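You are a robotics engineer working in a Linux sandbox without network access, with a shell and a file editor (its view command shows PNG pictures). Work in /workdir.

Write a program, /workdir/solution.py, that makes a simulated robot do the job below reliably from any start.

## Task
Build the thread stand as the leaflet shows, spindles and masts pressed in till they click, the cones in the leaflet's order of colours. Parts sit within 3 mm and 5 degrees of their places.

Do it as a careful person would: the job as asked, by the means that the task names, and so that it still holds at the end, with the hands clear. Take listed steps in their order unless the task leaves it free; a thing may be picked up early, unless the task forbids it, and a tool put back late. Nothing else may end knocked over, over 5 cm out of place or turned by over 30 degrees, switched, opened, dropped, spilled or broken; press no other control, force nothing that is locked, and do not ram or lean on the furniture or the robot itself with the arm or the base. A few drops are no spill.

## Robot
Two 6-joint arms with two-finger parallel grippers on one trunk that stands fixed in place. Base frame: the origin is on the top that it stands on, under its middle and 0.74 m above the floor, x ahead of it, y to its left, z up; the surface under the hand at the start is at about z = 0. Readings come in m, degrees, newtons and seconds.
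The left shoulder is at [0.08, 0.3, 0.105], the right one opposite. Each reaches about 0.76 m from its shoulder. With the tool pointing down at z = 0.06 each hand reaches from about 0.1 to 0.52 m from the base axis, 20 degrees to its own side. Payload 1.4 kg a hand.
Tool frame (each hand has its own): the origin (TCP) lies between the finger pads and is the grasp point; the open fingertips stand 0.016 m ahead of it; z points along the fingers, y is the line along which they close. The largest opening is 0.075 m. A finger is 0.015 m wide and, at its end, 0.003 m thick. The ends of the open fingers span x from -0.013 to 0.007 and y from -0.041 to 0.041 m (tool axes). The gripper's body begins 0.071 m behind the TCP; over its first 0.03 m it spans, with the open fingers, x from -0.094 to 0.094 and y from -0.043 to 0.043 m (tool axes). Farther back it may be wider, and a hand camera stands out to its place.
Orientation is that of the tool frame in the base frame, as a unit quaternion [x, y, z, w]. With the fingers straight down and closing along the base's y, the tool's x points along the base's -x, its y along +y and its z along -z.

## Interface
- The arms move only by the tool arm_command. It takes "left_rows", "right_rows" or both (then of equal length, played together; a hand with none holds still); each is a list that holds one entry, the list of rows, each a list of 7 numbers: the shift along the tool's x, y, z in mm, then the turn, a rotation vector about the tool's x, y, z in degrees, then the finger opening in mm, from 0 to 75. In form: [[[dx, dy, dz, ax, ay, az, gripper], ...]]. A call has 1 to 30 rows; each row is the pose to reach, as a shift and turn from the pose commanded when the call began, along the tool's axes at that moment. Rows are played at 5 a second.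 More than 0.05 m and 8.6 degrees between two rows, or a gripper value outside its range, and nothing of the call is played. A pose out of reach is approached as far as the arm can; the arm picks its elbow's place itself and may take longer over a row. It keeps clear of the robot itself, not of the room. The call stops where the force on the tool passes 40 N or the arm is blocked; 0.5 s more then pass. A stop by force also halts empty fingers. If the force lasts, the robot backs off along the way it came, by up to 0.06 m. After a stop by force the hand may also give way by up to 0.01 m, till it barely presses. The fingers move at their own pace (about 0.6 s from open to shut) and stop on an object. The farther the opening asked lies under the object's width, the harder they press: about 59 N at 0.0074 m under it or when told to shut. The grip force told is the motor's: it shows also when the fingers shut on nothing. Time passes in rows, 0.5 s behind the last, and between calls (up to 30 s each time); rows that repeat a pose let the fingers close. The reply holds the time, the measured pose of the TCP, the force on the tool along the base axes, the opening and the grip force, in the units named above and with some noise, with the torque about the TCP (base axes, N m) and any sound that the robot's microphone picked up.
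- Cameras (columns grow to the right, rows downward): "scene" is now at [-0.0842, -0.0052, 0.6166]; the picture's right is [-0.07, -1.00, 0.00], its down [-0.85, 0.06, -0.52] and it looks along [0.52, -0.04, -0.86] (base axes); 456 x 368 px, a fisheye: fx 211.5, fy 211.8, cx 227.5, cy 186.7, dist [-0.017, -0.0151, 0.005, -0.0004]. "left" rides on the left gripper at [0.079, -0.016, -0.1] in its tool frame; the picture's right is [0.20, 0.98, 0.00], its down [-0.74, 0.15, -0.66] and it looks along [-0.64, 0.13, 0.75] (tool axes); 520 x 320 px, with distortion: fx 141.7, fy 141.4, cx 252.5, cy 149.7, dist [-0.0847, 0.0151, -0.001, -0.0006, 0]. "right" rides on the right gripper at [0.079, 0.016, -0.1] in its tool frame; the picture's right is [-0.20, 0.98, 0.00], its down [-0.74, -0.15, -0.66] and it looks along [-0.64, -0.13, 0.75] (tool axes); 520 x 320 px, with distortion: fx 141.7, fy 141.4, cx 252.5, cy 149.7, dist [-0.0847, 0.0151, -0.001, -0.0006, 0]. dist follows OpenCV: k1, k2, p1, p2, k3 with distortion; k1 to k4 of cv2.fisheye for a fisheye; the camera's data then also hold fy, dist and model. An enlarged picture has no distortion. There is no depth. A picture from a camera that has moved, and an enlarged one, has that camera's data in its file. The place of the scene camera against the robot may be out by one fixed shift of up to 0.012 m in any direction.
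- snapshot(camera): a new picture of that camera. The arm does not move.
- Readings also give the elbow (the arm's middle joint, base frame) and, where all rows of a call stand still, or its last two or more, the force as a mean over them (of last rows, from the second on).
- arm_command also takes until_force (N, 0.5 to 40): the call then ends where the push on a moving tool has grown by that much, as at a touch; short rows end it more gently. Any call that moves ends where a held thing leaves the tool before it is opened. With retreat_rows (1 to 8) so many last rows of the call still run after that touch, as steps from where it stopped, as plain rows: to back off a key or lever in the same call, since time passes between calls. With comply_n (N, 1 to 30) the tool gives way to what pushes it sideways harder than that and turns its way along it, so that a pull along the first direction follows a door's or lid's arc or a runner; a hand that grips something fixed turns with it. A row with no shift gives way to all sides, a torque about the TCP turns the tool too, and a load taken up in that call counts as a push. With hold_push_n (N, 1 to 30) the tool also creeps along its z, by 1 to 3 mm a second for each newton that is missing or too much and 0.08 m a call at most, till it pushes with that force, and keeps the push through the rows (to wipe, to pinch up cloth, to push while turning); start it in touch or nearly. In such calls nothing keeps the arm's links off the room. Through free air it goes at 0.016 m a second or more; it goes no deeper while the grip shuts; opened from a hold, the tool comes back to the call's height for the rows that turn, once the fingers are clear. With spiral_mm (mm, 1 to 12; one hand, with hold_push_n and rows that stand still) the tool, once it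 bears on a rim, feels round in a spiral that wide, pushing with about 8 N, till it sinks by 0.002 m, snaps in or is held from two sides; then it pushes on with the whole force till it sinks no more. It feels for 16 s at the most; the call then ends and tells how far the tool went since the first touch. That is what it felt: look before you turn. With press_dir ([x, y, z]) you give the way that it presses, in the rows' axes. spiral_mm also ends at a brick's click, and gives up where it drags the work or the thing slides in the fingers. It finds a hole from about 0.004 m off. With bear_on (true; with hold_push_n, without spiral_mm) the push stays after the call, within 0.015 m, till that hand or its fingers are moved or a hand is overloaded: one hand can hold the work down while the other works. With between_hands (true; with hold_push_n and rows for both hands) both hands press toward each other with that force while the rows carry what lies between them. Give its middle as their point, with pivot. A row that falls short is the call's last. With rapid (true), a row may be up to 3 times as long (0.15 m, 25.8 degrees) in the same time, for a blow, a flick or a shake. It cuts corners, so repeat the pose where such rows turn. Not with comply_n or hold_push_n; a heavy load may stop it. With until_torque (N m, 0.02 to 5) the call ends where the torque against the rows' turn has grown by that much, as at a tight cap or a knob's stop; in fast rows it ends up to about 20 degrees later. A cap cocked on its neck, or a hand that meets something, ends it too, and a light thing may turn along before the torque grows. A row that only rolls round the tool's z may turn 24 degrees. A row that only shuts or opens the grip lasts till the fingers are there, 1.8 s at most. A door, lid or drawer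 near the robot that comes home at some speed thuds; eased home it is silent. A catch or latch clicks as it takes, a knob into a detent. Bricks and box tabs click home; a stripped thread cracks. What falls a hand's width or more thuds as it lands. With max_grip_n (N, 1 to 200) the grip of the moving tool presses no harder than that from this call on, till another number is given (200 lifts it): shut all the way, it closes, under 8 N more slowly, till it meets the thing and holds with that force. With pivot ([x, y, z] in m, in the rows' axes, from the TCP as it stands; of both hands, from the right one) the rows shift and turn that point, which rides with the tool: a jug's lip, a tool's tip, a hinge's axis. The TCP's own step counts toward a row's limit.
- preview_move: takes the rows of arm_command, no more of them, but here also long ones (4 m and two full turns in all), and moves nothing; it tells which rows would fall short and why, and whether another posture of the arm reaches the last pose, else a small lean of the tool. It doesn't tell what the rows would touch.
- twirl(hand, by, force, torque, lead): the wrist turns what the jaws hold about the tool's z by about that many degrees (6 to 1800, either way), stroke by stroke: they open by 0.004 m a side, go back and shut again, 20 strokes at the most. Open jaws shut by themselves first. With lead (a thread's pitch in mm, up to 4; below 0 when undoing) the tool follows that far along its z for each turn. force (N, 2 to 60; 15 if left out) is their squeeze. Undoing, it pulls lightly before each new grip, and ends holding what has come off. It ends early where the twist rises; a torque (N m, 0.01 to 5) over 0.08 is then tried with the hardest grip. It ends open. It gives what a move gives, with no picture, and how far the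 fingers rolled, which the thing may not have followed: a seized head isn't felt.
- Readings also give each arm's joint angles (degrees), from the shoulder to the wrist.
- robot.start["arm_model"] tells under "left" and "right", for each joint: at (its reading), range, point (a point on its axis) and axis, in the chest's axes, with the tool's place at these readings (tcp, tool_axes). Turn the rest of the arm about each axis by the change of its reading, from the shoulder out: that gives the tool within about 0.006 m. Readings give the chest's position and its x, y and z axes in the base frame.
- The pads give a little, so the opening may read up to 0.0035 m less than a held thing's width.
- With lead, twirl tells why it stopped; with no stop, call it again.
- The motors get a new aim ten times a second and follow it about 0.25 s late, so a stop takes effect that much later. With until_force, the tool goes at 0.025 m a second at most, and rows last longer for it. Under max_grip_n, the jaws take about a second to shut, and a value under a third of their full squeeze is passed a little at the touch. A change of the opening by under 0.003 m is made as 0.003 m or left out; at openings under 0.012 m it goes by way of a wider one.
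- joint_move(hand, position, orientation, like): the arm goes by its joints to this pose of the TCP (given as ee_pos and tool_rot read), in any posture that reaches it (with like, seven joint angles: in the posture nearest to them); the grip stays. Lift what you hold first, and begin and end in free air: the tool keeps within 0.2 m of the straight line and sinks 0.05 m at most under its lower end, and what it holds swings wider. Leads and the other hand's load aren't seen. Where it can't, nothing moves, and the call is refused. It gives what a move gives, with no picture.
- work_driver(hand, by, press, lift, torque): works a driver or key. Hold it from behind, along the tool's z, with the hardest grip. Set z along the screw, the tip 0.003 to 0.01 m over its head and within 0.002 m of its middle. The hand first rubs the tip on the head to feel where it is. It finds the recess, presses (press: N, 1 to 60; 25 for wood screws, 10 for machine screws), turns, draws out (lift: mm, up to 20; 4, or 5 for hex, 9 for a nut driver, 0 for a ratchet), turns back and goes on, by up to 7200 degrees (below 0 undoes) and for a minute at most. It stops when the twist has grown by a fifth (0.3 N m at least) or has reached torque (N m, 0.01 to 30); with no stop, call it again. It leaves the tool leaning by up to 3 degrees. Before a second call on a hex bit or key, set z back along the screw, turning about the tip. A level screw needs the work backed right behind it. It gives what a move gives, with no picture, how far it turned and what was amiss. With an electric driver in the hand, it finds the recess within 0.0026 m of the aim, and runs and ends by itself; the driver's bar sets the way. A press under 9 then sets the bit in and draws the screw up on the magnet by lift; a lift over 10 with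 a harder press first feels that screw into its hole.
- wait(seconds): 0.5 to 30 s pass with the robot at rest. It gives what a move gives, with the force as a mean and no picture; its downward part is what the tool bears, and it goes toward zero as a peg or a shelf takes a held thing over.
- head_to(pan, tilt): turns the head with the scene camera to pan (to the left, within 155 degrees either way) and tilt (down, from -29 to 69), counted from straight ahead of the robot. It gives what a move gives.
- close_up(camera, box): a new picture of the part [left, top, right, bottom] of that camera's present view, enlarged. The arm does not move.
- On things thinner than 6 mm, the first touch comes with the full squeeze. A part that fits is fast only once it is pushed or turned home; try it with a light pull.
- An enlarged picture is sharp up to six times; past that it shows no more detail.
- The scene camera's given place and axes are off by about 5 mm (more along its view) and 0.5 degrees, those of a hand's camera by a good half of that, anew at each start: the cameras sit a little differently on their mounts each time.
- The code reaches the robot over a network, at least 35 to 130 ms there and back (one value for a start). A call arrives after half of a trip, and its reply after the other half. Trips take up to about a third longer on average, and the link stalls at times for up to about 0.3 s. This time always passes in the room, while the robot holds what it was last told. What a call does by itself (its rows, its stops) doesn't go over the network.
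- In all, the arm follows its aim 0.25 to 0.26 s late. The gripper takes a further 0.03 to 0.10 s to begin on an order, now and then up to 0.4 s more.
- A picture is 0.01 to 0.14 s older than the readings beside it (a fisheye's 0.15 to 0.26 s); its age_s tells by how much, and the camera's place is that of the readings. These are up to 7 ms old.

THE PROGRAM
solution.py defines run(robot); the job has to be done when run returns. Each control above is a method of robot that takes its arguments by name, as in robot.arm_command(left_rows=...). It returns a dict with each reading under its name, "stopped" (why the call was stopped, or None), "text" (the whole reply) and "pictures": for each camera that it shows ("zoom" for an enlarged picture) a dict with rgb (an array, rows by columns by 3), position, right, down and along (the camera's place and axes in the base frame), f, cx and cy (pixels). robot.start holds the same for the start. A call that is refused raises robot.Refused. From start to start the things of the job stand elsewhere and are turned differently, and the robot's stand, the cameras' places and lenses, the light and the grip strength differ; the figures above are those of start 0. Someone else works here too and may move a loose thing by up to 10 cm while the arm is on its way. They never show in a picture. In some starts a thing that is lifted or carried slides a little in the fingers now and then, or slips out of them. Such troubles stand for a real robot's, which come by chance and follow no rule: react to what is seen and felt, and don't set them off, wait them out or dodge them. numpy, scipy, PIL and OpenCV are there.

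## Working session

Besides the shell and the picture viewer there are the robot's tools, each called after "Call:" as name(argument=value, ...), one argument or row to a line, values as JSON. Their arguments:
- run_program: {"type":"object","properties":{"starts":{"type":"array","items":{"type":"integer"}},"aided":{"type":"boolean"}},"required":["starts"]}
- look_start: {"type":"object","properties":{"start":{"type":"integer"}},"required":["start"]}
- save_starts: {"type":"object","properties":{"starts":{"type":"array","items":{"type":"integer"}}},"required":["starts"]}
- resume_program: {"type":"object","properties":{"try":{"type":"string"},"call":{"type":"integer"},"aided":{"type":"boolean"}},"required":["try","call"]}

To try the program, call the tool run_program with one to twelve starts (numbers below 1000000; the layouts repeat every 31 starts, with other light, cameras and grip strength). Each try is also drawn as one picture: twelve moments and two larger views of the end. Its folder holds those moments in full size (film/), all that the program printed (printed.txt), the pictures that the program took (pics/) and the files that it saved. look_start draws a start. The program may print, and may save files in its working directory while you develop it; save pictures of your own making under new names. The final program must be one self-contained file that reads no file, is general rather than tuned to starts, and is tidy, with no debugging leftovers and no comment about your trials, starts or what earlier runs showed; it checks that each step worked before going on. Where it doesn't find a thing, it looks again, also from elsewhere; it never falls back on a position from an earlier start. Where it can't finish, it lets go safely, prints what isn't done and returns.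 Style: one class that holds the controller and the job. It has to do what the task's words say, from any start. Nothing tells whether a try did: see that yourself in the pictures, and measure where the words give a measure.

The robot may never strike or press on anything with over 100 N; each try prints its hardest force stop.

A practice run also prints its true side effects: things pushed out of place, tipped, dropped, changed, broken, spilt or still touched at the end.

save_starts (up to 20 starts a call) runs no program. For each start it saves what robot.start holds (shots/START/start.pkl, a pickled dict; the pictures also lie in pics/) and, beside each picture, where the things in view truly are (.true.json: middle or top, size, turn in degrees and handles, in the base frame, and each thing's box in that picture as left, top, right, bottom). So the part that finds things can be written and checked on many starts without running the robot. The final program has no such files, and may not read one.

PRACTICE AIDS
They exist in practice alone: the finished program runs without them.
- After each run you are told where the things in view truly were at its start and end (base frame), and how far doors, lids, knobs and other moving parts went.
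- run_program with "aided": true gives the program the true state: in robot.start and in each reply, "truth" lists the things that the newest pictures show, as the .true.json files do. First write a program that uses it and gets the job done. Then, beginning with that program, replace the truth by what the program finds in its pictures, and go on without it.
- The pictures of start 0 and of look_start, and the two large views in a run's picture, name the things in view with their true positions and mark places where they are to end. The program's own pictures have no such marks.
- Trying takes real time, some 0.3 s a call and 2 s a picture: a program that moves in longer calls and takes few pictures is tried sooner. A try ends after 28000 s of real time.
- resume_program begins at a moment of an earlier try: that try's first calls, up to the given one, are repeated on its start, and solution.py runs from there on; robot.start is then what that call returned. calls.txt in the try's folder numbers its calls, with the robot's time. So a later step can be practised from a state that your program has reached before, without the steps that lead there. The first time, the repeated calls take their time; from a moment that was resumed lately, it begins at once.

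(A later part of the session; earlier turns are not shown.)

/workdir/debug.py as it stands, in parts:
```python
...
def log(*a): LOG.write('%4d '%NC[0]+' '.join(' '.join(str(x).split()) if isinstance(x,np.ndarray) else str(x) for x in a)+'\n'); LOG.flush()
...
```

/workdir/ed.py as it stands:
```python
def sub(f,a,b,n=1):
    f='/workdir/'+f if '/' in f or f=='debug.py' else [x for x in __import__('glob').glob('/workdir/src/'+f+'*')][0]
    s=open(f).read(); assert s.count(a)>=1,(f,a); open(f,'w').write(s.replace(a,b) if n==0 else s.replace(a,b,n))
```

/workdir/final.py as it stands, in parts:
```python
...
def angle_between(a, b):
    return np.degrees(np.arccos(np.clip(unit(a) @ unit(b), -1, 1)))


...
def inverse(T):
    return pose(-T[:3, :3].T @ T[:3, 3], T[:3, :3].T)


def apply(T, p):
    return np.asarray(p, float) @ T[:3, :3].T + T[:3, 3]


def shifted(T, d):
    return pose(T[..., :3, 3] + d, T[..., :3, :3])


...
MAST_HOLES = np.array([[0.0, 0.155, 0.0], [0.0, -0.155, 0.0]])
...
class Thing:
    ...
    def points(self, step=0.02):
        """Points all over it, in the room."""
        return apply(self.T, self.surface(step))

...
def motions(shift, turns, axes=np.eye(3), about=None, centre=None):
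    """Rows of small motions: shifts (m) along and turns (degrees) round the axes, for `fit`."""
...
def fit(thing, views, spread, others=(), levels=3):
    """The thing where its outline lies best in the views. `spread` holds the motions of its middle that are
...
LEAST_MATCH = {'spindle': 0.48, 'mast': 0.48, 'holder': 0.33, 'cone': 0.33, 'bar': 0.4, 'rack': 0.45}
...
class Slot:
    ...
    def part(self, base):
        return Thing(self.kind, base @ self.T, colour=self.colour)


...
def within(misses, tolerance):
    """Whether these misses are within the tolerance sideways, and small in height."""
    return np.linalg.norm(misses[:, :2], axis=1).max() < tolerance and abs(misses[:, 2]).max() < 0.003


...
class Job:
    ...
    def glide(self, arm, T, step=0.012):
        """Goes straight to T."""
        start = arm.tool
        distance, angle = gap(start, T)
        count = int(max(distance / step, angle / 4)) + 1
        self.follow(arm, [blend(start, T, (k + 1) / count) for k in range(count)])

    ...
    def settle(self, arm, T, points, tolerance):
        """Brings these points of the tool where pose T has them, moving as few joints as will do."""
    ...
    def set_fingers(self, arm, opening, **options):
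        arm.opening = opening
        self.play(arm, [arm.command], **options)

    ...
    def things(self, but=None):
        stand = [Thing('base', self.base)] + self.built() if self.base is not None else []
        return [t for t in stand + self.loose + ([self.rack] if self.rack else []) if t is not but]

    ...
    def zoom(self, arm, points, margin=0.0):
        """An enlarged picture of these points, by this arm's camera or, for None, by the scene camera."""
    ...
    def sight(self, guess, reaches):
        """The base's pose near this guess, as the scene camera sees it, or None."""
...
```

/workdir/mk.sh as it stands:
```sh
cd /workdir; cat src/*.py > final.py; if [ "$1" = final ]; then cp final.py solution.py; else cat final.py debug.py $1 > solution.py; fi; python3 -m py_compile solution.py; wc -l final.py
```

```bash
cd /workdir && for s in 196 169; do grep EXP runs/024_start$s/log.txt | sed -E 's/ \| base.*//; s/ m0\.[0-9]+//g; s/mast far/mf/g; s/EXP//' | cut -c1-170; done; grep -E "EXP" runs/024_start166/log.txt | sed -E 's/ T \[.*//; s/ m0\.[0-9]+//g; s/mast far/mf/g; s/EXP//' | cut -c1-170 | tail -29
```

```text
 105  held mast 1 hand [ 1. 0.5 -3.2] F [1.2 0.9 2.1] | mf [-0.8  1.5] | both [0.8 1.6]
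 109    open hand [-0.5 -1.4 -5.9] F [-0.7 -0.4 0.6] | mf [-1.1  1.4] | both [1.1 1.6]
 114    push (0, 3) hand [-0.3 -0.3 -5.4] F [-1. -2.8 -2.2] | mf [1.4 1.9] | both [0.8 1.7]
 118    open hand [ 0.8 1.1 -3.6] F [-1.3 -1.8 -1.3] | mf [-1.3  1.5] | both [0.7 1.5]
 123    push (0, -3) hand [ 0.1 0.7 -2.3] F [3. 4.1 1.9] | mf [2.5 0.9] | both [-0.8  0.5]
 127    open hand [-0.1 0.5 -2.9] F [2.3 2. 1.6] | mf [2.5 0.9] | both [-0.5  0.6]
 132    push (3, 0) hand [ 1.5 0.3 -3.1] F [-2.9 -2.1 -0.3] | mf [-0.2  1.2] | both [1.1 1.4]
 136    open hand [ 2.5 -0.6 -2.9] F [-2.2 -2.8 -1.3] | mf [-0.   1.3] | both [0.7 1.4]
 141    push (-3, 0) hand [ 0.3 0.8 -1.1] F [2.5 2.1 2.9] | mf [-2.2  0.1] | both [0.8 0.5]
 145    open hand [ 0.2 0.9 -1.3] F [0.7 0.2 0.9] | mf [-2.1  0.3] | both [0.7 0.1]
 150    push (0, 7) hand [ 0.1 3. -1.6] F [-2.1 -2.9 0.5] | mf [-0.3  2.9] | both [1. 3.]
 154    open hand [ 0. 3.3 -1.5] F [-1.9 -2.6 -1.8] | mf [0.  2.9] | both [0.6 2.9]
 159    push (0, 0) hand [0.4 3.7 1.3] F [1.5 2.8 1.7] | mf [2.6 2. ] | both [-1.3  1.5]
 163    open hand [0.2 3.9 1.3] F [1. 1. 0.3] | mf [1.4 1.9] | both [-1.   1.5]
 204  held mast 2 hand [ 0.2 -0.8 -2.1] F [2.7 0.1 2.4] | mf [-0.8 -0.4] | both [-0.4 -0.7]
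 208    open hand [-2. -0.5 -3.8] F [1.2 0.4 0.9] | mf [-1.4 -0.3] | both [-0.5 -0.9]
 213    push (0, 3) hand [-1.7 -0.5 -3.7] F [-0.4 -1.5 -1.8] | mf [-1.5  1.3] | both [0.4 0.2]
 217    open hand [ 0.7 0.6 -3. ] F [-0.3 0.3 -1.1] | mf [-1.3  1.1] | both [-0.3  0.1]
 222    push (0, -3) hand [ 1.9 -0. -2. ] F [-0.7 0.4 -1.8] | mf [-1.1 -0.4] | both [ 0.3 -1.2]
 226    open hand [ 1.7 -1.9 -2.2] F [-0.6 0.4 -1.7] | mf [-1.1 -0.5] | both [-0.2 -1. ]
 231    push (3, 0) hand [ 2.7 -0.3 -2.6] F [-2.4 -0.7 0.6] | mf [-0.8  0.9] | both [ 3.1 -1.3]
 235    open hand [ 3.4 -0.3 -2.2] F [-1.1 0.4 -0.5] | mf [-0.3  0.5] | both [ 2.3 -1.3]
 240    push (-3, 0) hand [ 1.8 0.1 -0.8] F [3.1 0.4 0.7] | mf [-1.2 -0.8] | both [ 0.8 -1.9]
 244    open hand [ 1.5 0.1 -1. ] F [ 1.5 -0.6 0.5] | mf [-1.2 -0.7] | both [ 0.2 -1.5]
 249    push (0, 7) hand [1.3 3. 0.2] F [-2.5 -1.4 -0.6] | mf [-0.3  2.8] | both [0.7 2.2]
 253    open hand [1.5 4.6 0.5] F [-0.8 -0.4 0.3] | mf [0.3 2.8] | both [0.7 2.4]
 258    push (0, 0) hand [ 1.7 1.9 -0.3] F [2.1 0.8 1.7] | mf [-0.2  1.2] | both [0. 1.]
 262    open hand [ 1.7 1.7 -0.4] F [0.6 0.9 1.5] | mf [0.1 1. ] | both [-0.4  1.3]
 315  held the guide bar hand [ 1. 1.6 -0.4] F [ 3.7 -0.2 1.2] | mf [-1.7  1.2] | mf [-0.6  1. ] | bar far [0.9 1.4] | both [0.9 1.4]
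 321    open hand [0.7 1.5 0.1] F [3.2 1.6 0.9] | mf [-1.1  1.3] | mf [-1.3  1.4] | bar far [0.7 1.2] | both [0.7 1.2]
 328    push (0, 3) hand [-0.1 1.8 0.3] F [-2.4 -1.5 -0.3] | mf [-2.2  1.4] | mf [0. 1.] | bar far [0.6 2.4] | both [0.6 2.4]
 334    open hand [-0.9 2.7 0.5] F [-1.6 -1.8 -0.9] | mf [0.4 1.5] | mf [-0.2  1.2] | bar far [0.  2.4] | both [0.  2.4]
 341    push (0, -3) hand [-0.1 -0.6 2.6] F [0.7 2. 2.8] | mf [-0.6 -0.5] | mf [-2.3 -0.9] | bar far [-0.  -1.2] | both [-0.  -1.2]
 347    open hand [ 0.2 -0.9 2.6] F [1.1 2. 1.3] | mf [-5.  -1.2] | mf [-2.2 -1.4] | bar far [-0.1 -1.2] | both [-0.1 -1.2]
 354    push (3, 0) hand [ 0.7 -1.2 0.5] F [-2.1 -0.9 0.4] | mf [-3.8 -0.8] | mf [-2.2 -0.5] | bar far [ 0.6 -0.4] | both [ 0.6 -0.4]
 360    open hand [ 2.9 -0.3 2.4] F [-2.3 -0.5 -0.7] | mf [-2.9 -0.8] | mf [-2.2 -0.4] | bar far [ 0.5 -0.4] | both [ 0.5 -0.4]
 367    push (-3, 0) hand [1.4 0.6 2.6] F [2.9 1.1 1.6] | mf [-1.1 -0.8] | mf [-2.5 -0.9] | bar far [ 1.3 -1.3] | both [ 1.3 -1.3]
 373    open hand [ 0.2 -0.1 1.1] F [1.1 1. 0.7] | mf [-0.3 -0.6] | mf [-2.1 -1.3] | bar far [ 1.3 -1.3] | both [ 1.3 -1.3]
 380    push (0, 7) hand [-0. 4.6 1.3] F [-2. -2.1 -0.3] | mf [-2.   2.3] | mf [-0.1  2.4] | bar far [1.  3.3] | both [1.  3.3]
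 386    open hand [-0.2 5.8 1.7] F [-1.5 -0.5 -0.4] | mf [0.5 2.7] | mf [-0.4  2.6] | bar far [0.6 3.6] | both [0.6 3.6]
 393    push (0, 0) hand [0.5 0.2 1.6] F [3.3 2.7 2. ] | mf [-0.3 -1.1] | mf [-1.6 -1.4] | bar far [ 0.5 -1.6] | both [ 0.5 -1.6]
 399    open hand [ 0.2 -0.1 0.8] F [2. 1.6 1.5] | mf [ 0.1 -1.1] | mf [-1.7 -1.4] | bar far [ 0.5 -1.9] | both [ 0.5 -1.9]
 104  held mast 1 hand [ 0.3 0.3 -2.9] F [0.8 1. 2.7] | mf [0.1 0. ] | both [ 0. -0.]
 108    open hand [ 0.6 -0.1 -3.3] F [0.3 0.7 0.4] | mf [-0.2 -0. ] | both [-0.2 -0. ]
 113    push (0, 3) hand [-0.1 -0.2 -2.7] F [ 0.6 -2. -2. ] | mf [1.  0.9] | both [0.1 0.5]
 117    open hand [ 0.2 0.4 -1.4] F [-1.7 -1.5 -1. ] | mf [0.8 0.8] | both [0.4 0.7]
 122    push (0, -3) hand [ 0.2 -0.2 -1.1] F [1.4 2.8 2.4] | mf [1.5 0.1] | both [-0.2 -0. ]
 126    open hand [-0.3 0.2 -1.2] F [-0.3 -0.4 1.1] | mf [ 1.1 -0. ] | both [-0.6 -0.1]
 131    push (3, 0) hand [ 0.2 0.2 -1.1] F [-2.6 -2.6 -0.6] | mf [0.4 0. ] | both [-0.6 -0.1]
 135    open hand [ 0.3 0.1 -1.1] F [-2.2 -1.8 -1.7] | mf [-0.1 -0. ] | both [-0.4 -0. ]
 140    push (-3, 0) hand [-0.5 -0.2 -1.1] F [1.2 0.5 1.4] | mf [ 0.6 -0.8] | both [-1.3 -1. ]
 144    open hand [-0.5 -0.3 -1.1] F [1.9 0.8 0.6] | mf [ 1. -1.] | both [-0.9 -1.1]
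 149    push (0, 7) hand [ 0.7 3.2 -1.5] F [-3.3 -5.5 0.1] | mf [0.3 2.3] | both [0.7 2.3]
 153    open hand [ 0.6 5.7 -1. ] F [ 0.2 -0.7 -0.6] | mf [-0.2  2.3] | both [0.7 2.2]
 158    push (0, 0) hand [ 0.7 3.9 -1.4] F [2.1 3. 2.4] | mf [0.7 0.6] | both [-1.   0.7]
 162    open hand [ 0.2 4.1 -1.5] F [ 0. -0.6 -0.4] | mf [0.3 0.5] | both [-0.9  0.4]
 204  held mast 2 hand [ 0.2 0.3 -1.9] F [-0.2 0.3 0.9] | mf [0.  0.6] | both [0.1 0.6]
 208    open hand [-0.2 0.5 -2. ] F [-0.9 -0.7 0.2] | mf [-0.5  0.8] | both [0.  0.5]
 213    push (0, 3) hand [ 0.1 0.3 -1.7] F [ 2.1 -1. 2.7] | mf [0.1 0.6] | both [0.  0.7]
 217    open hand [ 0.4 0.5 -1.8] F [ 0.3 -1.2 1.6] | mf [0.2 0.5] | both [-0.2  0.7]
 222    push (0, -3) hand [ 0.2 -0.3 -2.3] F [0.7 1.1 0.3] | mf [-0.  0.] | both [-0.2  0.1]
 226    open hand [ 0.4 -1.4 -2.2] F [0.8 1.5 0.2] | mf [-1.   0.6] | both [-0.1 -0.1]
 231    push (3, 0) hand [ 1. -0.7 -2.1] F [-2.1 -0.3 -3.5] | mf [0.7 0.1] | both [ 1.3 -0.2]
 235    open hand [ 0.9 -0.8 -2.1] F [ 0.5 -0.1 -0.9] | mf [ 0.9 -0.1] | both [ 1.1 -0.2]
 240    push (-3, 0) hand [-0.6 -0.3 -2.6] F [2.1 0.1 0.4] | mf [-0.3 -0.4] | both [-0.8 -0.5]
 244    open hand [-0.9 -0.2 -1.8] F [ 2.6 -0.7 1.4] | mf [-1.5  0.3] | both [-1.  0.]
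 249    push (0, 7) hand [-0.8 2.1 -1.6] F [-3.2 -1.7 0.6] | mf [2.1 0.8] | both [-0.9  2.7]
 253    open hand [-0.3 3. -1.3] F [-0.7 -0.5 -1.4] | mf [1.4 2. ] | both [-0.1  2.9]
 258    push (0, 0) hand [ 0.3 1.1 -0.9] F [0.4 0.4 1.4] | mf [ 1.5 -0.1] | both [-0.4  1.2]
 262    open hand [ 0.3 1.1 -1.1] F [-1.3 0.9 -0.1] | mf [-0.1  1.1] | both [-0.4  1.3]
 320  held the guide bar hand [ 0.5 -0.8 -0.4] F [ 2.8 -2.4 1.3] | mf [-0.6 -0.1] | mf [-0.9  1.1] | bar far [ 1.  -0.3] | both [ 1.1 -0.3]
 326    open hand [-0.2 -0.6 1.9] F [ 3.2 -1.9 2.4] | mf [-0.6 -0.1] | mf [0.5 0.3] | bar far [ 0.8 -0.3] | both [ 0.9 -0.1]
 333    push (0, 3) hand [ 1. -0.1 2.3] F [-1.4 0.2 -0.5] | mf [0.  0.8] | mf [-0.7  0.4] | bar far [0.3 0.4] | both [0.7 0.5]
 339    open hand [1. 0. 2.3] F [-0.8 0.1 -1.1] | mf [0.2 0.8] | mf [-0.9  0.6] | bar far [0.3 0.4] | both [0.5 0.4]
 346    push (0, -3) hand [ 0.6 -1.2 2.1] F [-2.7 2.2 -2.1] | mf [-0.4  0.1] | mf [-1.6  1. ] | bar far [ 1.4 -0.3] | both [ 1.4 -0.1]
 352    open hand [ 2.2 -4.3 5. ] F [-1.7 2.7 -1.4] | mf [-0.4 -0. ] | mf [ 0.7 -0.5] | bar far [ 1.5 -0.3] | both [ 1.1 -0.3]
 359    push (3, 0) hand [ 3.2 -3.5 5.2] F [ 0.3 -0.3 3.2] | mf [1.7 0.1] | mf [ 0.7 -0.7] | bar far [ 2.6 -0.3] | both [ 2.9 -0.3]
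 365    open hand [ 3.1 -3.3 4.2] F [ 0.6 -1.1 -0.1] | mf [1.7 0.2] | mf [0. 0.] | bar far [ 2.6 -0.4] | both [ 2.9 -0.3]
 372    push (-3, 0) hand [-0.1 -0.7 0.7] F [ 2. -1.6 1.8] | mf [-1.7  2. ] | mf [0.2 0.5] | bar far [0.7 1.6] | both [0.6 1.7]
 378    open hand [-0.1 -0.6 0.7] F [ 2. -1.4 0.8] | mf [-1.7  1.9] | mf [-0.3  0.8] | bar far [0.7 1.6] | both [0.9 1.7]
 385    push (0, 7) hand [-0. 2.5 0.6] F [ 1.1 -1.9 -0.4] | mf [-1.4  2.6] | mf [-1.5  2.9] | bar far [-0.2  3.5] | both [0.2 3.6]
 391    open hand [-0.2 3.4 0.4] F [-0.3 -0.9 0.1] | mf [-1.5  2.6] | mf [-1.4  2.9] | bar far [-0.3  3.5] | both [-0.   3.6]
 398    push (0, 0) hand [0.3 0.8 2.8] F [-1.6 2. 0.4] | mf [-3.4  1.1] | mf [0.2 1.4] | bar far [1.7 1.2] | both [1.3 1.4]
 404    open hand [ 1.1 -1.2 5.1] F [-1.7 3.2 -1.2] | mf [-0.5  1.4] | mf [-0.2  1.7] | bar far [1.3 0.9] | both [1.  1.2]
 219    open hand [-0.3 1.5 -0.9] F [-1.9 1. -0.1] | mf [-0.2 -0.6] | both [1.8 0.7] | base [-0. 0.]
 272  held mast 2 hand [-0.9 0.1 -1.9] F [-0.3 -1.3 1.8] | mf [ 0.4 -0.4] | both [-1.1 -0.2] | base [-0. -0.]
 276    open hand [-2.3 -0.6 -2.3] F [0.7 0.5 0.6] | mf [ 0.4 -0.6] | both [-1.2 -0.3] | base [-0. -0.]
 281    push (0, 3) hand [-2.2 -1.1 -4.2] F [-1.2 -3.4 -2. ] | mf [1.3 0.2] | both [-1.5  0.6] | base [-0. 0.]
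 285    open hand [ 0. 1.5 -2. ] F [-1.5 -1.4 -0.5] | mf [0.2 0. ] | both [-0.6  0.4] | base [-0. -0.]
 290    push (0, -3) hand [ 0.7 0.8 -1.5] F [ 2.2 2.2 -0.3] | mf [ 0.1 -1.2] | both [-0.8 -1. ] | base [-0. -0.]
 294    open hand [ 0.7 -0.1 -1.8] F [0.5 1.1 0.1] | mf [ 0.3 -1.4] | both [-0.1 -1.2] | base [-0. -0.]
 299    push (3, 0) hand [ 0.6 -0.6 -1.5] F [-1.9 -1.6 0. ] | mf [-0.2 -0.6] | both [ 1.  -0.8] | base [-0. -0.]
 303    open hand [ 1.9 -0.2 0.1] F [-1.7 -1.9 -1.2] | mf [-0.3 -0.6] | both [ 0.4 -0.6] | base [-0. -0.]
 308    push (-3, 0) hand [0.2 0.4 1. ] F [0.8 2.3 3.4] | mf [-0.7 -1.8] | both [-1.1 -1.7] | base [-0. -0.]
 312    open hand [-0. 0.3 0.9] F [1.9 1.2 1.5] | mf [-0.1 -1.7] | both [-0.8 -1.6] | base [-0. -0.]
 317    push (0, 7) hand [-0.5 2.8 0.5] F [-2.6 -2.2 0.3] | mf [0.4 1.2] | both [-0.7  1.4] | base [-0. -0.]
 321    open hand [0.5 4.5 0.4] F [-1.6 -2.6 -1.3] | mf [0.1 1.5] | both [-0.6  1.7] | base [-0. -0.]
 326    push (0, 0) hand [1. 2.9 1.1] F [1.2 1.3 0. ] | mf [ 0.5 -0.7] | both [-1.  -0.6] | base [-0. -0.]
 330    open hand [ 0.8 3. -0.3] F [1.8 2.8 1.1] | mf [ 0.1 -1. ] | both [-0.9 -0.8] | base [-0. -0.]
 382  held the guide bar hand [ 0.9 -0.2 0. ] F [ 2.1 -1.9 -0.1] | mf [ 0.5 -0.1] | mf [-0.1 -0.6] | bar far [0.8 0. ] | both [0.8 0. ] | base [0. 0.]
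 388    open hand [ 0.9 -0.1 0.1] F [ 0.9 -0.3 -0.3] | mf [0.7 0.1] | mf [-0.  -0.6] | bar far [ 0.4 -0. ] | both [ 0.4 -0. ] | base [0. 0.]
 395    push (0, 3) hand [1.2 0.7 0.3] F [ 2.6 -0.9 0.9] | mf [0. 0.] | mf [-0.4 -0.3] | bar far [0.7 1.3] | both [0.7 1.3] | base [0. 0.]
 401    open hand [1.2 0.8 0.5] F [ 1.8 -0.9 0.2] | mf [0.5 0.3] | mf [-0.4 -0.3] | bar far [0.7 1.3] | both [0.7 1.3] | base [0. 0.]
 408    push (0, -3) hand [ 1.5 -1.4 1.8] F [-2.3 1.7 0.5] | mf [ 0.2 -1.8] | mf [-2.5 -1.7] | bar far [ 1.5 -2.1] | both [ 1.5 -2.1] | base [0. 0.]
 414    open hand [ 1.5 -1.4 2.1] F [-3.4 2.7 -1.5] | mf [ 0.7 -1.6] | mf [-0.8 -1.8] | bar far [ 1.4 -2.1] | both [ 1.4 -2.1] | base [ 0. -0.]
 421    push (3, 0) hand [ 2.6 -3. 2.5] F [-1.2 0.5 -1.1] | mf [ 0.6 -1.6] | mf [ 0.4 -1.8] | bar far [ 2.2 -2. ] | both [ 2.2 -2. ] | base [0. 0.]
 427    open hand [ 1.9 -2.7 1. ] F [-2.6 0.3 -1.3] | mf [ 0.6 -1.6] | mf [-1.1 -1.8] | bar far [ 2.1 -2. ] | both [ 2.1 -2. ] | base [ 0. -0.]
 434    push (-3, 0) hand [-1.2 -1.4 0.7] F [ 2.1 -0.4 0.5] | mf [-1.7 -0.7] | mf [-0.6 -1.3] | bar far [-1.1  0.1] | both [-1.1  0.1] | base [-0. -0.]
 440    open hand [-1.4 -1.6 0.7] F [ 2. -0.6 0.6] | mf [-2.  -0.8] | mf [-0.9 -1.4] | bar far [-1.1 -0. ] | both [-1.1 -0. ] | base [-0. 0.]
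 447    push (0, 7) hand [-0.1 3.6 0.9] F [ 1.9 -1.5 0.5] | mf [-6.4 -0.7] | mf [-0.6  2.7] | bar far [-0.4  3.8] | both [-0.4  3.8] | base [-0. 0.]
 453    open hand [0.1 5.8 0.6] F [ 1.1 -1.6 1. ] | mf [-5.7  0.1] | mf [-2.6  2.8] | bar far [-0.5  4.1] | both [-0.5  4.1] | base [0. 0.]
 460    push (0, 0) hand [1.4 1.1 2. ] F [-2.2 2.4 0.1] | mf [-0.7 -0.4] | mf [-0.  -0.7] | bar far [ 1.2 -0.8] | both [ 1.2 -0.8] | base [0. 0.]
 466    open hand [1.7 1. 2.2] F [-1.7 2. -2. ] | mf [-0.6 -0.6] | mf [-0.  -0.8] | bar far [ 1.2 -0.8] | both [ 1.2 -0.8] | base [0. 0.]
```

```bash
cd /workdir && python3 - <<'E'
from ed import sub
sub('70','''        self.set_fingers(arm, way.opening)
        self.glide(arm, shifted(arm.tool, way.free))
''','''        self.set_fingers(arm, way.opening)
        if way.slot is self.slots[-1]:
            self.true_up(arm, way)
        self.glide(arm, shifted(arm.tool, way.free))
''')
sub('70','''    def back_out(self''','''    def true_up(self, arm, way):
        """The masts give a little and stay as they are pushed, so the seated bar is led to its very place by sight."""
        bar, spread = way.slot.part(self.base), motions([0.002, 0.003, 0], [0, 0, 0.5], self.base[:3, :3])
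        for _ in range(12):
            now, gripped = fit(bar, [self.zoom(None, bar.points(), 0.012)], spread, self.things()), arm.opening == 0
            misses = apply(bar.T - now.T, MAST_HOLES) * (now.match > LEAST_MATCH['bar'])
            if within(misses, 0.001 if gripped else 0.0016) == gripped:
                self.set_fingers(arm, way.opening if gripped else 0.0)
            elif gripped:
                self.settle(arm, bar.T @ inverse(now.T) @ arm.tool, apply(inverse(arm.tool) @ now.T, MAST_HOLES), 0.0006)
            else:
                return
        self.set_fingers(arm, way.opening)

    def back_out(self''')
sub('55','''    return (found.match > LEAST_MATCH[part.kind] and np.linalg.norm(found.centre - part.centre) < 0.004
            and angle_between(found.T[:3, 2], part.T[:3, 2]) < 5)
''','''    near = np.linalg.norm(found.centre - part.centre) < (0.0027 if part.kind == 'bar' else 0.004)
    return found.match > LEAST_MATCH[part.kind] and near and angle_between(found.T[:3, 2], part.T[:3, 2]) < 5
''')
E
awk 'length>120{print FILENAME":"FNR": "$0}' src/*.py
cat > x_mast2.py <<'E'

# ---- practice: masts and bar only; the bar is pushed off its place before it is let go
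_prepare=Job.prepare
def prepare(s):
    _prepare(s); s.slots=[x for x in s.slots if x.kind in('mast','bar')]
Job.prepare=prepare
_insert=Job.insert; NB=[0]
_rng=np.random.default_rng(int(time.time()*1000)%100000+os.getpid())
def insert(s,arm,way):
    _insert(s,arm,way)
    if way.slot is s.slots[-1] and NB[0]<2:
        a=_rng.uniform(0,6.28); s.glide(arm,shifted(arm.tool,0.006*np.array([np.cos(a),np.sin(a),0])),0.002); log('EXP pushed',np.degrees(a))
Job.insert=insert
_tu=Job.true_up
def true_up(s,arm,way):
    NB[0]+=1
    if NB[0]>1: log('EXP true_up'); _tu(s,arm,way); log('EXP end')
Job.true_up=true_up
_inspect=Job.inspect
def inspect(s):
    r=_inspect(s)
    if s.slots[-1].done and NB[0]==1:
        log('EXP not astray, forced'); s.slots[-1].done=False; s.loose.append(s.slots[-1].part(s.base)); return False
    return r
Job.inspect=inspect
E
sh mk.sh x_mast2.py
```

```text
src/70_job.py:847:                 self.settle(arm, bar.T @ inverse(now.T) @ arm.tool, apply(inverse(arm.tool) @ now.T, MAST_HOLES), 0.0006)
2462 final.py
```

```bash
cd /workdir && python3 - <<'E'
from ed import sub
sub('70','''                self.settle(arm, bar.T @ inverse(now.T) @ arm.tool, apply(inverse(arm.tool) @ now.T, MAST_HOLES), 0.0006)
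''','''                held = inverse(arm.tool) @ now.T
                self.settle(arm, bar.T @ inverse(held), apply(held, MAST_HOLES), 0.0006)
''')
E
sh mk.sh x_mast2.py
```

```text
2463 final.py
```

Call:
run_program(
  starts=[186,196,166,169,190,198],
  aided=true,
)

```text
start 186: the program ran to its end; ended at 313 s after 304 calls; force stops 0; side effects: none; picture: runs/025_start186/film.png
truly, at the start (base frame, m): stand base middle [0.362, -0.108, 0.018], turned -90.0 degrees; cone holder middle [0.479, 0.061, 0.031], turned 14.0 degrees; machine cone middle [0.205, 0.073, 0.054], turned 69.0 degrees; cone holder middle [0.483, -0.034, 0.031], turned 0.0 degrees; machine cone middle [0.354, 0.225, 0.054], turned 32.0 degrees; cone holder middle [0.177, -0.208, 0.028], turned -135.0 degrees; machine cone middle [0.208, 0.205, 0.054], turned 154.0 degrees; cone holder middle [0.496, -0.106, 0.031], turned 115.0 degrees; machine cone middle [0.338, 0.127, 0.054], turned 150.0 degrees; cone holder middle [0.468, -0.217, 0.031], turned -156.0 degrees; machine cone middle [0.461, 0.208, 0.054], turned 71.0 degrees; guide bar middle [0.285, -0.067, 0.017], turned -90.0 degrees; spindle middle [0.248, -0.358, 0.071], turned 0.0 degrees; spindle middle [0.29, -0.358, 0.071], turned 0.0 degrees; spindle middle [0.332, -0.358, 0.071], turned 0.0 degrees; mast middle [0.458, -0.358, 0.104], turned 0.0 degrees
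truly, at the end (base frame, m): stand base middle [0.362, -0.108, 0.018], turned -90.0 degrees; cone holder middle [0.479, 0.06, 0.031], turned 14.0 degrees; machine cone middle [0.205, 0.073, 0.054], turned 69.0 degrees; cone holder middle [0.483, -0.034, 0.031], turned 0.0 degrees; machine cone middle [0.354, 0.225, 0.054], turned 32.0 degrees; cone holder middle [0.177, -0.208, 0.028], turned -135.0 degrees; machine cone middle [0.208, 0.205, 0.054], turned 154.0 degrees; cone holder middle [0.496, -0.106, 0.031], turned 115.0 degrees; machine cone middle [0.338, 0.127, 0.054], turned 150.0 degrees; cone holder middle [0.468, -0.217, 0.031], turned -156.0 degrees; machine cone middle [0.461, 0.208, 0.054], turned 71.0 degrees; guide bar middle [0.371, -0.108, 0.17], turned 90.0 degrees; spindle middle [0.416, -0.358, 0.071], turned 0.0 degrees; mast middle [0.37, 0.047, 0.098], turned 73.0 degrees; mast middle [0.372, -0.263, 0.098], turned 50.0 degrees; pink banded cone middle [0.065, 0.605, 0.048], turned 0.0 degrees
the stand is built

start 196: the program ran to its end; ended at 318 s after 296 calls; force stops 0; side effects: none; picture: runs/025_start196/film.png
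truly, at the start (base frame, m): stand base middle [0.358, -0.1, 0.018], turned -90.0 degrees; cone holder middle [0.48, 0.046, 0.031], turned 0.0 degrees; machine cone middle [0.128, 0.161, 0.019], turned 90.0 degrees; cone holder middle [0.47, -0.216, 0.031], turned 34.0 degrees; machine cone middle [0.423, 0.222, 0.054], turned -117.0 degrees; cone holder middle [0.478, -0.066, 0.031], turned -17.0 degrees; machine cone middle [0.226, 0.132, 0.054], turned 166.0 degrees; cone holder middle [0.445, -0.416, 0.031], turned 179.0 degrees; machine cone middle [0.335, 0.135, 0.054], turned 150.0 degrees; cone holder middle [0.57, -0.373, 0.031], turned 95.0 degrees; machine cone middle [0.501, 0.166, 0.054], turned -113.0 degrees; guide bar middle [0.245, -0.1, 0.024], turned -90.0 degrees; spindle middle [0.244, -0.35, 0.071], turned 0.0 degrees; spindle middle [0.286, -0.35, 0.071], turned 0.0 degrees; spindle middle [0.328, -0.35, 0.071], turned 0.0 degrees; mast middle [0.45, -0.346, 0.104], turned 0.0 degrees
truly, at the end (base frame, m): stand base middle [0.358, -0.1, 0.018], turned -90.0 degrees; cone holder middle [0.48, 0.046, 0.031], turned 0.0 degrees; machine cone middle [0.128, 0.161, 0.019], turned 90.0 degrees; cone holder middle [0.47, -0.216, 0.031], turned 34.0 degrees; machine cone middle [0.423, 0.222, 0.054], turned -117.0 degrees; cone holder middle [0.478, -0.066, 0.031], turned -17.0 degrees; machine cone middle [0.226, 0.132, 0.054], turned 166.0 degrees; cone holder middle [0.445, -0.416, 0.031], turned 179.0 degrees; machine cone middle [0.335, 0.135, 0.054], turned 150.0 degrees; cone holder middle [0.57, -0.373, 0.031], turned 95.0 degrees; machine cone middle [0.501, 0.166, 0.054], turned -113.0 degrees; guide bar middle [0.367, -0.101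, 0.17], turned -90.0 degrees; mast middle [0.368, 0.055, 0.098], turned 90.0 degrees; mast middle [0.368, -0.255, 0.098], turned 50.0 degrees; pink banded cone middle [0.065, 0.605, 0.048], turned 0.0 degrees; orange banded cone middle [0.065, 0.527, 0.048], turned 70.0 degrees
the stand is built

start 166: the program ran to its end; ended at 380 s after 423 calls; force stops 0; side effects: none; picture: runs/025_start166/film.png
truly, at the start (base frame, m): stand base middle [0.339, 0.1, 0.018], turned -87.0 degrees; cone holder middle [0.454, 0.251, 0.031], turned 3.0 degrees; machine cone middle [0.385, 0.337, 0.054], turned 3.0 degrees; cone holder middle [0.464, 0.192, 0.031], turned -167.0 degrees; machine cone middle [0.319, 0.334, 0.054], turned -73.0 degrees; cone holder middle [0.442, 0.046, 0.031], turned 82.0 degrees; cone holder middle [0.446, -0.026, 0.031], turned 130.0 degrees; machine cone middle [0.46, 0.393, 0.054], turned 57.0 degrees; cone holder middle [0.551, -0.217, 0.031], turned -101.0 degrees; machine cone middle [0.34, 0.442, 0.054], turned 172.0 degrees; guide bar middle [0.161, 0.088, 0.017], turned -118.0 degrees; spindle middle [0.278, -0.153, 0.071], turned 3.0 degrees; spindle middle [0.32, -0.151, 0.071], turned 3.0 degrees; spindle middle [0.362, -0.15, 0.071], turned 3.0 degrees; spindle middle [0.404, -0.148, 0.071], turned 3.0 degrees; mast middle [0.446, -0.146, 0.104], turned 3.0 degrees
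truly, at the end (base frame, m): stand base middle [0.339, 0.1, 0.018], turned -87.0 degrees; cone holder middle [0.454, 0.251, 0.031], turned 3.0 degrees; machine cone middle [0.385, 0.337, 0.054], turned 3.0 degrees; cone holder middle [0.464, 0.192, 0.031], turned -167.0 degrees; machine cone middle [0.319, 0.334, 0.054], turned -73.0 degrees; cone holder middle [0.442, 0.046, 0.031], turned 82.0 degrees; machine cone middle [0.195, 0.359, 0.054], turned -109.0 degrees; cone holder middle [0.446, -0.026, 0.031], turned 130.0 degrees; machine cone middle [0.46, 0.393, 0.054], turned 57.0 degrees; cone holder middle [0.551, -0.217, 0.031], turned -101.0 degrees; machine cone middle [0.34, 0.442, 0.054], turned 172.0 degrees; guide bar middle [0.348, 0.1, 0.17], turned -88.0 degrees; mast middle [0.341, 0.255, 0.098], turned 13.0 degrees; mast middle [0.355, -0.055, 0.098], turned 42.0 degrees; orange banded cone middle [0.065, 0.727, 0.048], turned 70.0 degrees; pink banded cone middle [0.065, 0.805, 0.048], turned 0.0 degrees
the stand is built

start 169: the program ran to its end; ended at 432 s after 485 calls; force stops 0; side effects: none; picture: runs/025_start169/film.png
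truly, at the start (base frame, m): stand base middle [0.339, -0.106, 0.018], turned -88.0 degrees; cone holder middle [0.481, 0.166, 0.031], turned 155.0 degrees; machine cone middle [0.47, -0.104, 0.054], turned -69.0 degrees; cone holder middle [0.26, 0.212, 0.031], turned 2.0 degrees; machine cone middle [0.084, 0.102, 0.019], turned 91.0 degrees; cone holder middle [0.44, 0.048, 0.031], turned -177.0 degrees; machine cone middle [0.191, 0.228, 0.054], turned -91.0 degrees; cone holder middle [0.508, -0.435, 0.031], turned -109.0 degrees; machine cone middle [0.274, 0.123, 0.054], turned 46.0 degrees; cone holder middle [0.401, -0.424, 0.031], turned 175.0 degrees; machine cone middle [0.34, 0.313, 0.019], turned 167.0 degrees; guide bar middle [0.223, -0.122, 0.024], turned -90.0 degrees; spindle middle [0.232, -0.359, 0.071], turned 2.0 degrees; spindle middle [0.274, -0.358, 0.071], turned 2.0 degrees; spindle middle [0.316, -0.357, 0.071], turned 2.0 degrees; spindle middle [0.358, -0.356, 0.071], turned 2.0 degrees
truly, at the end (base frame, m): stand base middle [0.339, -0.106, 0.018], turned -88.0 degrees; cone holder middle [0.481, 0.166, 0.031], turned 155.0 degrees; machine cone middle [0.47, -0.104, 0.054], turned -69.0 degrees; cone holder middle [0.26, 0.212, 0.031], turned 2.0 degrees; machine cone middle [0.084, 0.102, 0.019], turned 91.0 degrees; cone holder middle [0.44, 0.048, 0.031], turned -177.0 degrees; machine cone middle [0.191, 0.228, 0.054], turned -91.0 degrees; cone holder middle [0.508, -0.435, 0.031], turned -109.0 degrees; machine cone middle [0.274, 0.123, 0.054], turned 46.0 degrees; cone holder middle [0.401, -0.424, 0.031], turned 175.0 degrees; machine cone middle [0.34, 0.313, 0.019], turned 167.0 degrees; guide bar middle [0.348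, -0.106, 0.17], turned -88.0 degrees; spindle middle [0.4, -0.355, 0.071], turned 2.0 degrees; mast middle [0.344, 0.049, 0.098], turned 81.0 degrees; mast middle [0.353, -0.26, 0.098], turned 51.0 degrees; pink banded cone middle [0.065, 0.605, 0.048], turned 0.0 degrees
the stand is built

start 190: the program ran to its end; ended at 306 s after 300 calls; force stops 0; side effects: none; picture: runs/025_start190/film.png
truly, at the start (base frame, m): stand base middle [0.358, -0.1, 0.018], turned -90.0 degrees; cone holder middle [0.458, 0.062, 0.031], turned 177.0 degrees; machine cone middle [0.476, 0.233, 0.054], turned 156.0 degrees; cone holder middle [0.48, -0.027, 0.031], turned 0.0 degrees; machine cone middle [0.295, 0.212, 0.054], turned 50.0 degrees; cone holder middle [0.459, -0.239, 0.031], turned 42.0 degrees; machine cone middle [0.114, 0.092, 0.019], turned 92.0 degrees; cone holder middle [0.457, -0.115, 0.031], turned 150.0 degrees; machine cone middle [0.218, 0.208, 0.054], turned -173.0 degrees; machine cone middle [0.385, 0.247, 0.054], turned -37.0 degrees; guide bar middle [0.177, -0.17, 0.006], turned 90.0 degrees; spindle middle [0.244, -0.35, 0.071], turned 0.0 degrees; spindle middle [0.286, -0.35, 0.071], turned 0.0 degrees; spindle middle [0.328, -0.35, 0.071], turned 0.0 degrees; spindle middle [0.37, -0.35, 0.071], turned 0.0 degrees; mast middle [0.453, -0.344, 0.104], turned 1.0 degrees
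truly, at the end (base frame, m): stand base middle [0.358, -0.1, 0.018], turned -90.0 degrees; cone holder middle [0.458, 0.062, 0.031], turned 177.0 degrees; machine cone middle [0.476, 0.233, 0.054], turned 156.0 degrees; cone holder middle [0.48, -0.027, 0.031], turned 0.0 degrees; machine cone middle [0.295, 0.212, 0.054], turned 50.0 degrees; cone holder middle [0.459, -0.239, 0.031], turned 42.0 degrees; machine cone middle [0.114, 0.092, 0.019], turned 92.0 degrees; cone holder middle [0.457, -0.115, 0.031], turned 150.0 degrees; machine cone middle [0.218, 0.208, 0.054], turned -173.0 degrees; cone holder middle [0.566, -0.399, 0.031], turned -44.0 degrees; machine cone middle [0.385, 0.247, 0.054], turned -37.0 degrees; guide bar middle [0.367, -0.1, 0.17], turned 90.0 degrees; spindle middle [0.412, -0.35, 0.071], turned 0.0 degrees; mast middle [0.367, 0.054, 0.098], turned 89.0 degrees; mast middle [0.367, -0.255, 0.098], turned 51.0 degrees; pink banded cone middle [0.065, 0.605, 0.048], turned 0.0 degrees
the stand is built

start 198: the program ran to its end; ended at 484 s after 395 calls; force stops 2, the hardest at 40 N; side effects: none; picture: runs/025_start198/film.png
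truly, at the start (base frame, m): stand base middle [0.358, -0.15, 0.018], turned -90.0 degrees; cone holder middle [0.485, 0.034, 0.031], turned 145.0 degrees; machine cone middle [0.263, 0.173, 0.054], turned 127.0 degrees; cone holder middle [0.48, -0.077, 0.031], turned 0.0 degrees; machine cone middle [0.35, 0.198, 0.054], turned -129.0 degrees; cone holder middle [0.467, -0.153, 0.031], turned -14.0 degrees; machine cone middle [0.255, 0.085, 0.054], turned 100.0 degrees; cone holder middle [0.578, -0.406, 0.031], turned 87.0 degrees; machine cone middle [0.413, 0.12, 0.054], turned -82.0 degrees; cone holder middle [0.464, -0.317, 0.031], turned -112.0 degrees; machine cone middle [0.492, 0.16, 0.054], turned -163.0 degrees; guide bar middle [0.185, -0.099, 0.011], turned 96.0 degrees; spindle middle [0.244, -0.4, 0.071], turned 0.0 degrees; spindle middle [0.286, -0.4, 0.071], turned 0.0 degrees; spindle middle [0.328, -0.4, 0.071], turned 0.0 degrees; mast middle [0.454, -0.4, 0.104], turned 0.0 degrees
truly, at the end (base frame, m): stand base middle [0.358, -0.15, 0.018], turned -90.0 degrees; cone holder middle [0.485, 0.034, 0.031], turned 145.0 degrees; machine cone middle [0.263, 0.173, 0.054], turned 127.0 degrees; cone holder middle [0.48, -0.077, 0.031], turned 0.0 degrees; machine cone middle [0.35, 0.198, 0.054], turned -129.0 degrees; cone holder middle [0.467, -0.153, 0.031], turned -14.0 degrees; machine cone middle [0.255, 0.085, 0.054], turned 100.0 degrees; cone holder middle [0.578, -0.406, 0.031], turned 87.0 degrees; machine cone middle [0.413, 0.12, 0.054], turned -82.0 degrees; cone holder middle [0.464, -0.317, 0.031], turned -112.0 degrees; machine cone middle [0.492, 0.16, 0.054], turned -163.0 degrees; guide bar middle [0.367, -0.151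, 0.17], turned 90.0 degrees; spindle middle [0.412, -0.4, 0.071], turned 0.0 degrees; mast middle [0.368, 0.004, 0.098], turned 70.0 degrees; mast middle [0.368, -0.305, 0.098], turned 50.0 degrees; pink banded cone middle [0.065, 0.555, 0.048], turned 0.0 degrees
the stand is built
```

```bash
cd /workdir; for s in 186 196 166 169 190 198; do echo "== $s"; awk '/EXP pushed/{f=1} f' runs/025_start$s/log.txt | grep -E "EXP|PRINT|TEXT|insp bar|===" | cut -c1-200; awk '/EXP true_up/{f=1} /EXP end/{f=0} f' runs/025_start$s/log.txt | grep -E "fit bar|fingers|settle" | sed -E 's/ dr .*//' | cut -c1-110; done
```

```text
== 186
 230 EXP pushed 97.85226170133188
 239    insp bar d [-0.3 1.3 -1.1] lean 1.7 match 0.77 seen 0.98
 239 EXP not astray, forced
 244 ===  bar navy -> the guide bar 0s cost 5.6 left [ 371. -115. 170.] lean 0 grip 40/10 | take 0.8 p[370. -54. 174.] hd -90 tilt 40 open 46 | put 0.8 p[370. -54. 174.] hd -90 tilt 40
 278 EXP pushed 226.1732732984675
 279 EXP true_up
 294 EXP end
 303    insp bar d [ 0.8 -0.7 -0.8] lean 1.9 match 0.77 seen 0.98
 303 PRINT the stand is built
 280    fit bar d [-1.7 -0. 0. ] [ 0. 0. -0.] m 0.66 s 0.78
 281   fingers 21.8
 282    fit bar d [-2.5 0.4 0. ] [0. 0. 0.1] m 0.67 s 0.75
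 288   settle 6 [ 0.2 -0.4 0.1 0.1 -0.4 -0.2]
 289    fit bar d [-1.1 -0. 0. ] [ 0. 0. -0.] m 0.67 s 0.75
 291   settle 2 [ 0.5 0. -0. -0.1 0. 0.1]
 292    fit bar d [ 0.2 -0. 0. ] [0. 0. 0.1] m 0.68 s 0.77
 293   fingers 47.8
 294    fit bar d [0. 0. 0.] [0. 0. 0.] m 0.65 s 0.68
== 196
 199 EXP pushed 178.7479349378914
 207    insp bar d [-1. -0.1 -0.9] lean 0.5 match 0.82 seen 0.98
 207 EXP not astray, forced
 211 ===  bar navy -> the guide bar 0s cost 6.2 left [ 378. -111. 170.] lean 0 grip 40/10 | take 1.2 p[379. -50. 174.] hd -91 tilt 40 open 46 | put 0.9 p[379. -50. 174.] hd -91 tilt 40
 246 EXP pushed 292.75190721425724
 247 EXP true_up
 288 EXP end
 295    insp bar d [ 0.4 -0.8 -0.4] lean 0.1 match 0.80 seen 0.99
 295 PRINT the stand is built
 248    fit bar d [ 3.3 -1.9 0. ] [ 0. 0. -0.] m 0.78 s 0.80
 249   fingers 21.6
 250    fit bar d [ 3.6 -1.8 0. ] [ 0. 0. -0.1] m 0.77 s 0.83
 258   settle 8 [-0.9 1. -0.3 -0.6 1. 0.3]
 259    fit bar d [ 1.1 -1.2 0. ] [ 0. 0. -0.] m 0.75 s 0.83
 267   settle 8 [-1.2 1.1 0.2 -1.4 1.1 0.2]
 268    fit bar d [ 1.1 -1.4 0. ] [ 0. 0. -0.] m 0.76 s 0.84
 276   settle 8 [-1. 1. -0.2 -1. 1. 0.2]
 277    fit bar d [ 0.8 -1.3 0. ] [ 0. 0. -0.1] m 0.75 s 0.84
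 285   settle 8 [-0.7 0.5 -0.6 -0.6 0.5 -0.1]
 286    fit bar d [ 0.5 -0.8 0. ] [ 0. 0. -0.] m 0.75 s 0.85
 287   fingers 47.7
 288    fit bar d [-0. -0.8 0. ] [0. 0. 0.] m 0.77 s 0.80
== 166
 172 EXP pushed 305.5413982287791
 179    insp bar d [ 2. -0.9 2.2] lean 1.6 match 0.83 seen 0.98
 183 ===  bar navy -> the guide bar 0s cost 6.0 right [359. 90. 171.] lean 1 grip 40/10 | take 1.0 p[361. 29. 176.] hd 93 tilt 39 open 46 | put 0.9 p[358. 29. 174.] hd 92 tilt 40
 379 EXP pushed 272.1438697671103
 380 EXP true_up
 416 EXP end
 422    insp bar d [ 0.1 -0.4 0.2] lean 0.2 match 0.85 seen 0.98
 422 PRINT the stand is built
 381    fit bar d [2.6 1.1 0. ] [0. 0. 0.3] m 0.80 s 0.73
 382   fingers 21.8
 383    fit bar d [2.6 1. 0. ] [0. 0. 0.4] m 0.80 s 0.81
 391   settle 8 [-0.4 -0.1 -0.2 -0.8 -0.1 0.1]
 392    fit bar d [1.2 0.3 0. ] [0. 0. 0.] m 0.78 s 0.82
 400   settle 8 [-0.9 -0.3 0.2 -0.7 -0.3 0.1]
 401    fit bar d [1.1 0. 0. ] [0. 0. 0.] m 0.78 s 0.79
 409   settle 8 [-1.9 0.4 -0.4 -0.6 0.4 0.1]
 410    fit bar d [0.7 0. 0. ] [ 0. 0. -0.1] m 0.80 s 0.83
 413   settle 3 [-0.3 -0.4 0.3 -0. -0.4 0. ]
 414    fit bar d [0.6 0. 0. ] [ 0. 0. -0.] m 0.78 s 0.79
 415   fingers 46.8
 416    fit bar d [0.5 0. 0. ] [ 0. 0. -0.1] m 0.81 s 0.75
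== 169
 391 EXP pushed 140.493171489444
 400    insp bar d [-0.3 1.9 -1.4] lean 0.8 match 0.78 seen 0.98
 400 EXP not astray, forced
 405 ===  bar navy -> the guide bar 0s cost 4.8 left [ 343. -117. 170.] lean 0 grip 35/10 | take 0.6 p[342. -56. 174.] hd -88 tilt 35 open 46 | put 0.6 p[342. -56. 174.] hd -88 tilt 35
 455 EXP pushed 135.7910150805459
 456 EXP true_up
 476 EXP end
 484    insp bar d [-0.1 0. -0.5] lean 0.6 match 0.78 seen 0.98
 484 PRINT the stand is built
 457    fit bar d [-1. 2.7 0. ] [ 0. 0. -0.2] m 0.74 s 0.78
 458   fingers 21.8
 459    fit bar d [-1.4 2.7 0. ] [ 0. 0. -0.1] m 0.75 s 0.83
 467   settle 8 [ 0.7 -0.5 1.5 0.5 -0.6 -0.9]
 468    fit bar d [-0.2 0.8 0. ] [0. 0. 0.2] m 0.76 s 0.83
 473   settle 5 [-0.2 -0.2 0.5 -0.5 -0.2 -0.9]
 474    fit bar d [-0.3 0. 0. ] [ 0. 0. -0.1] m 0.74 s 0.83
 475   fingers 47.7
 476    fit bar d [-0.1 0. 0. ] [ 0. 0. -0.] m 0.74 s 0.78
== 190
 204 EXP pushed 170.82709852944222
 213    insp bar d [ 0.4 0.1 -0.5] lean 0.8 match 0.83 seen 0.98
 213 EXP not astray, forced
 218 ===  bar navy -> the guide bar 0s cost 5.7 left [ 360. -116. 170.] lean 0 grip 40/10 | take 0.8 p[360. -55. 174.] hd -91 tilt 40 open 46 | put 0.8 p[360. -55. 174.] hd -91 tilt 40
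 259 EXP pushed 292.771859793202
 260 EXP true_up
 291 EXP end
 299    insp bar d [ 0.2 -0.3 -1. ] lean 0.5 match 0.82 seen 0.98
 299 PRINT the stand is built
 261    fit bar d [ 3.1 -3.2 0. ] [0. 0. 0.2] m 0.76 s 0.81
 262   fingers 21.7
 263    fit bar d [ 4.7 -3.2 0. ] [ 0. 0. -0.1] m 0.77 s 0.85
 271   settle 8 [-1.2 1.4 -0.7 -0.8 1.4 0. ]
 272    fit bar d [ 0.9 -2. 0. ] [ 0. 0. -0.2] m 0.76 s 0.86
 280   settle 8 [-1.1 0.6 -0.5 -1.4 0.6 0.2]
 281    fit bar d [ 0.5 -1.5 0. ] [ 0. 0. -0.] m 0.74 s 0.87
 286   settle 5 [-0.1 0.5 -1. -0.1 0.5 0.3]
 287    fit bar d [ 0.6 -0. 0. ] [ 0. 0. -0.3] m 0.77 s 0.87
 288   settle 1 [-0.3 0.5 0.1 0.1 0.5 -0.4]
 289    fit bar d [ 0.6 -0. 0. ] [ 0. 0. -0.] m 0.76 s 0.86
 290   fingers 46.8
 291    fit bar d [-0.6 -0.1 0. ] [0. 0. 0.2] m 0.76 s 0.84
== 198
 296 EXP pushed 38.71356007935724
 304    insp bar d [0.5 1.1 1.8] lean 2.3 match 0.82 seen 0.99
 304 EXP not astray, forced
 307 ===  bar navy -> the guide bar 0s cost 6.8 left [ 372. -152. 170.] lean 0 grip 40/10 | take 1.0 p[371. -62. 174.] hd -90 tilt 40 open 46 | put 0.8 p[371. -62. 174.] hd -90 tilt 40
 337 EXP pushed 215.97199548240525
 338 EXP true_up
 388 EXP end
 394    insp bar d [-0.2 -0.5 -0.3] lean 0.8 match 0.81 seen 0.98
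 394 PRINT the stand is built
 339    fit bar d [-0.5 -3.5 0. ] [ 0. 0. -0.] m 0.76 s 0.79
 340   fingers 21.7
 341    fit bar d [-0.7 -3.5 0. ] [0. 0. 0.2] m 0.77 s 0.83
 349   settle 8 [ 0.1 1. -0.4 0.3 1. 2. ]
 350    fit bar d [-0.6 -2. 0. ] [ 0. 0. -0.3] m 0.79 s 0.83
 358   settle 8 [-0.2 1.8 0.1 0.9 1.8 0.4]
 359    fit bar d [-0.6 -1.6 0. ] [ 0. 0. -0.2] m 0.78 s 0.83
 367   settle 8 [ 0.1 1.5 -0.3 1.4 1.5 -0.3]
 368    fit bar d [-0.4 -1.6 0. ] [ 0. 0. -0.2] m 0.79 s 0.83
 376   settle 8 [-0.3 1. 0.1 0.2 1. 0.4]
 377    fit bar d [-0.5 -1.2 0. ] [ 0. 0. -0.2] m 0.79 s 0.83
 385   settle 8 [ 0.5 1.2 -1.1 1.2 1.2 -0.8]
 386    fit bar d [ 0. -0.8 0. ] [ 0. 0. -0.2] m 0.79 s 0.83
 387   fingers 47.5
 388    fit bar d [-0.6 -0.6 0. ] [ 0. 0. -0.] m 0.76 s 0.79
```

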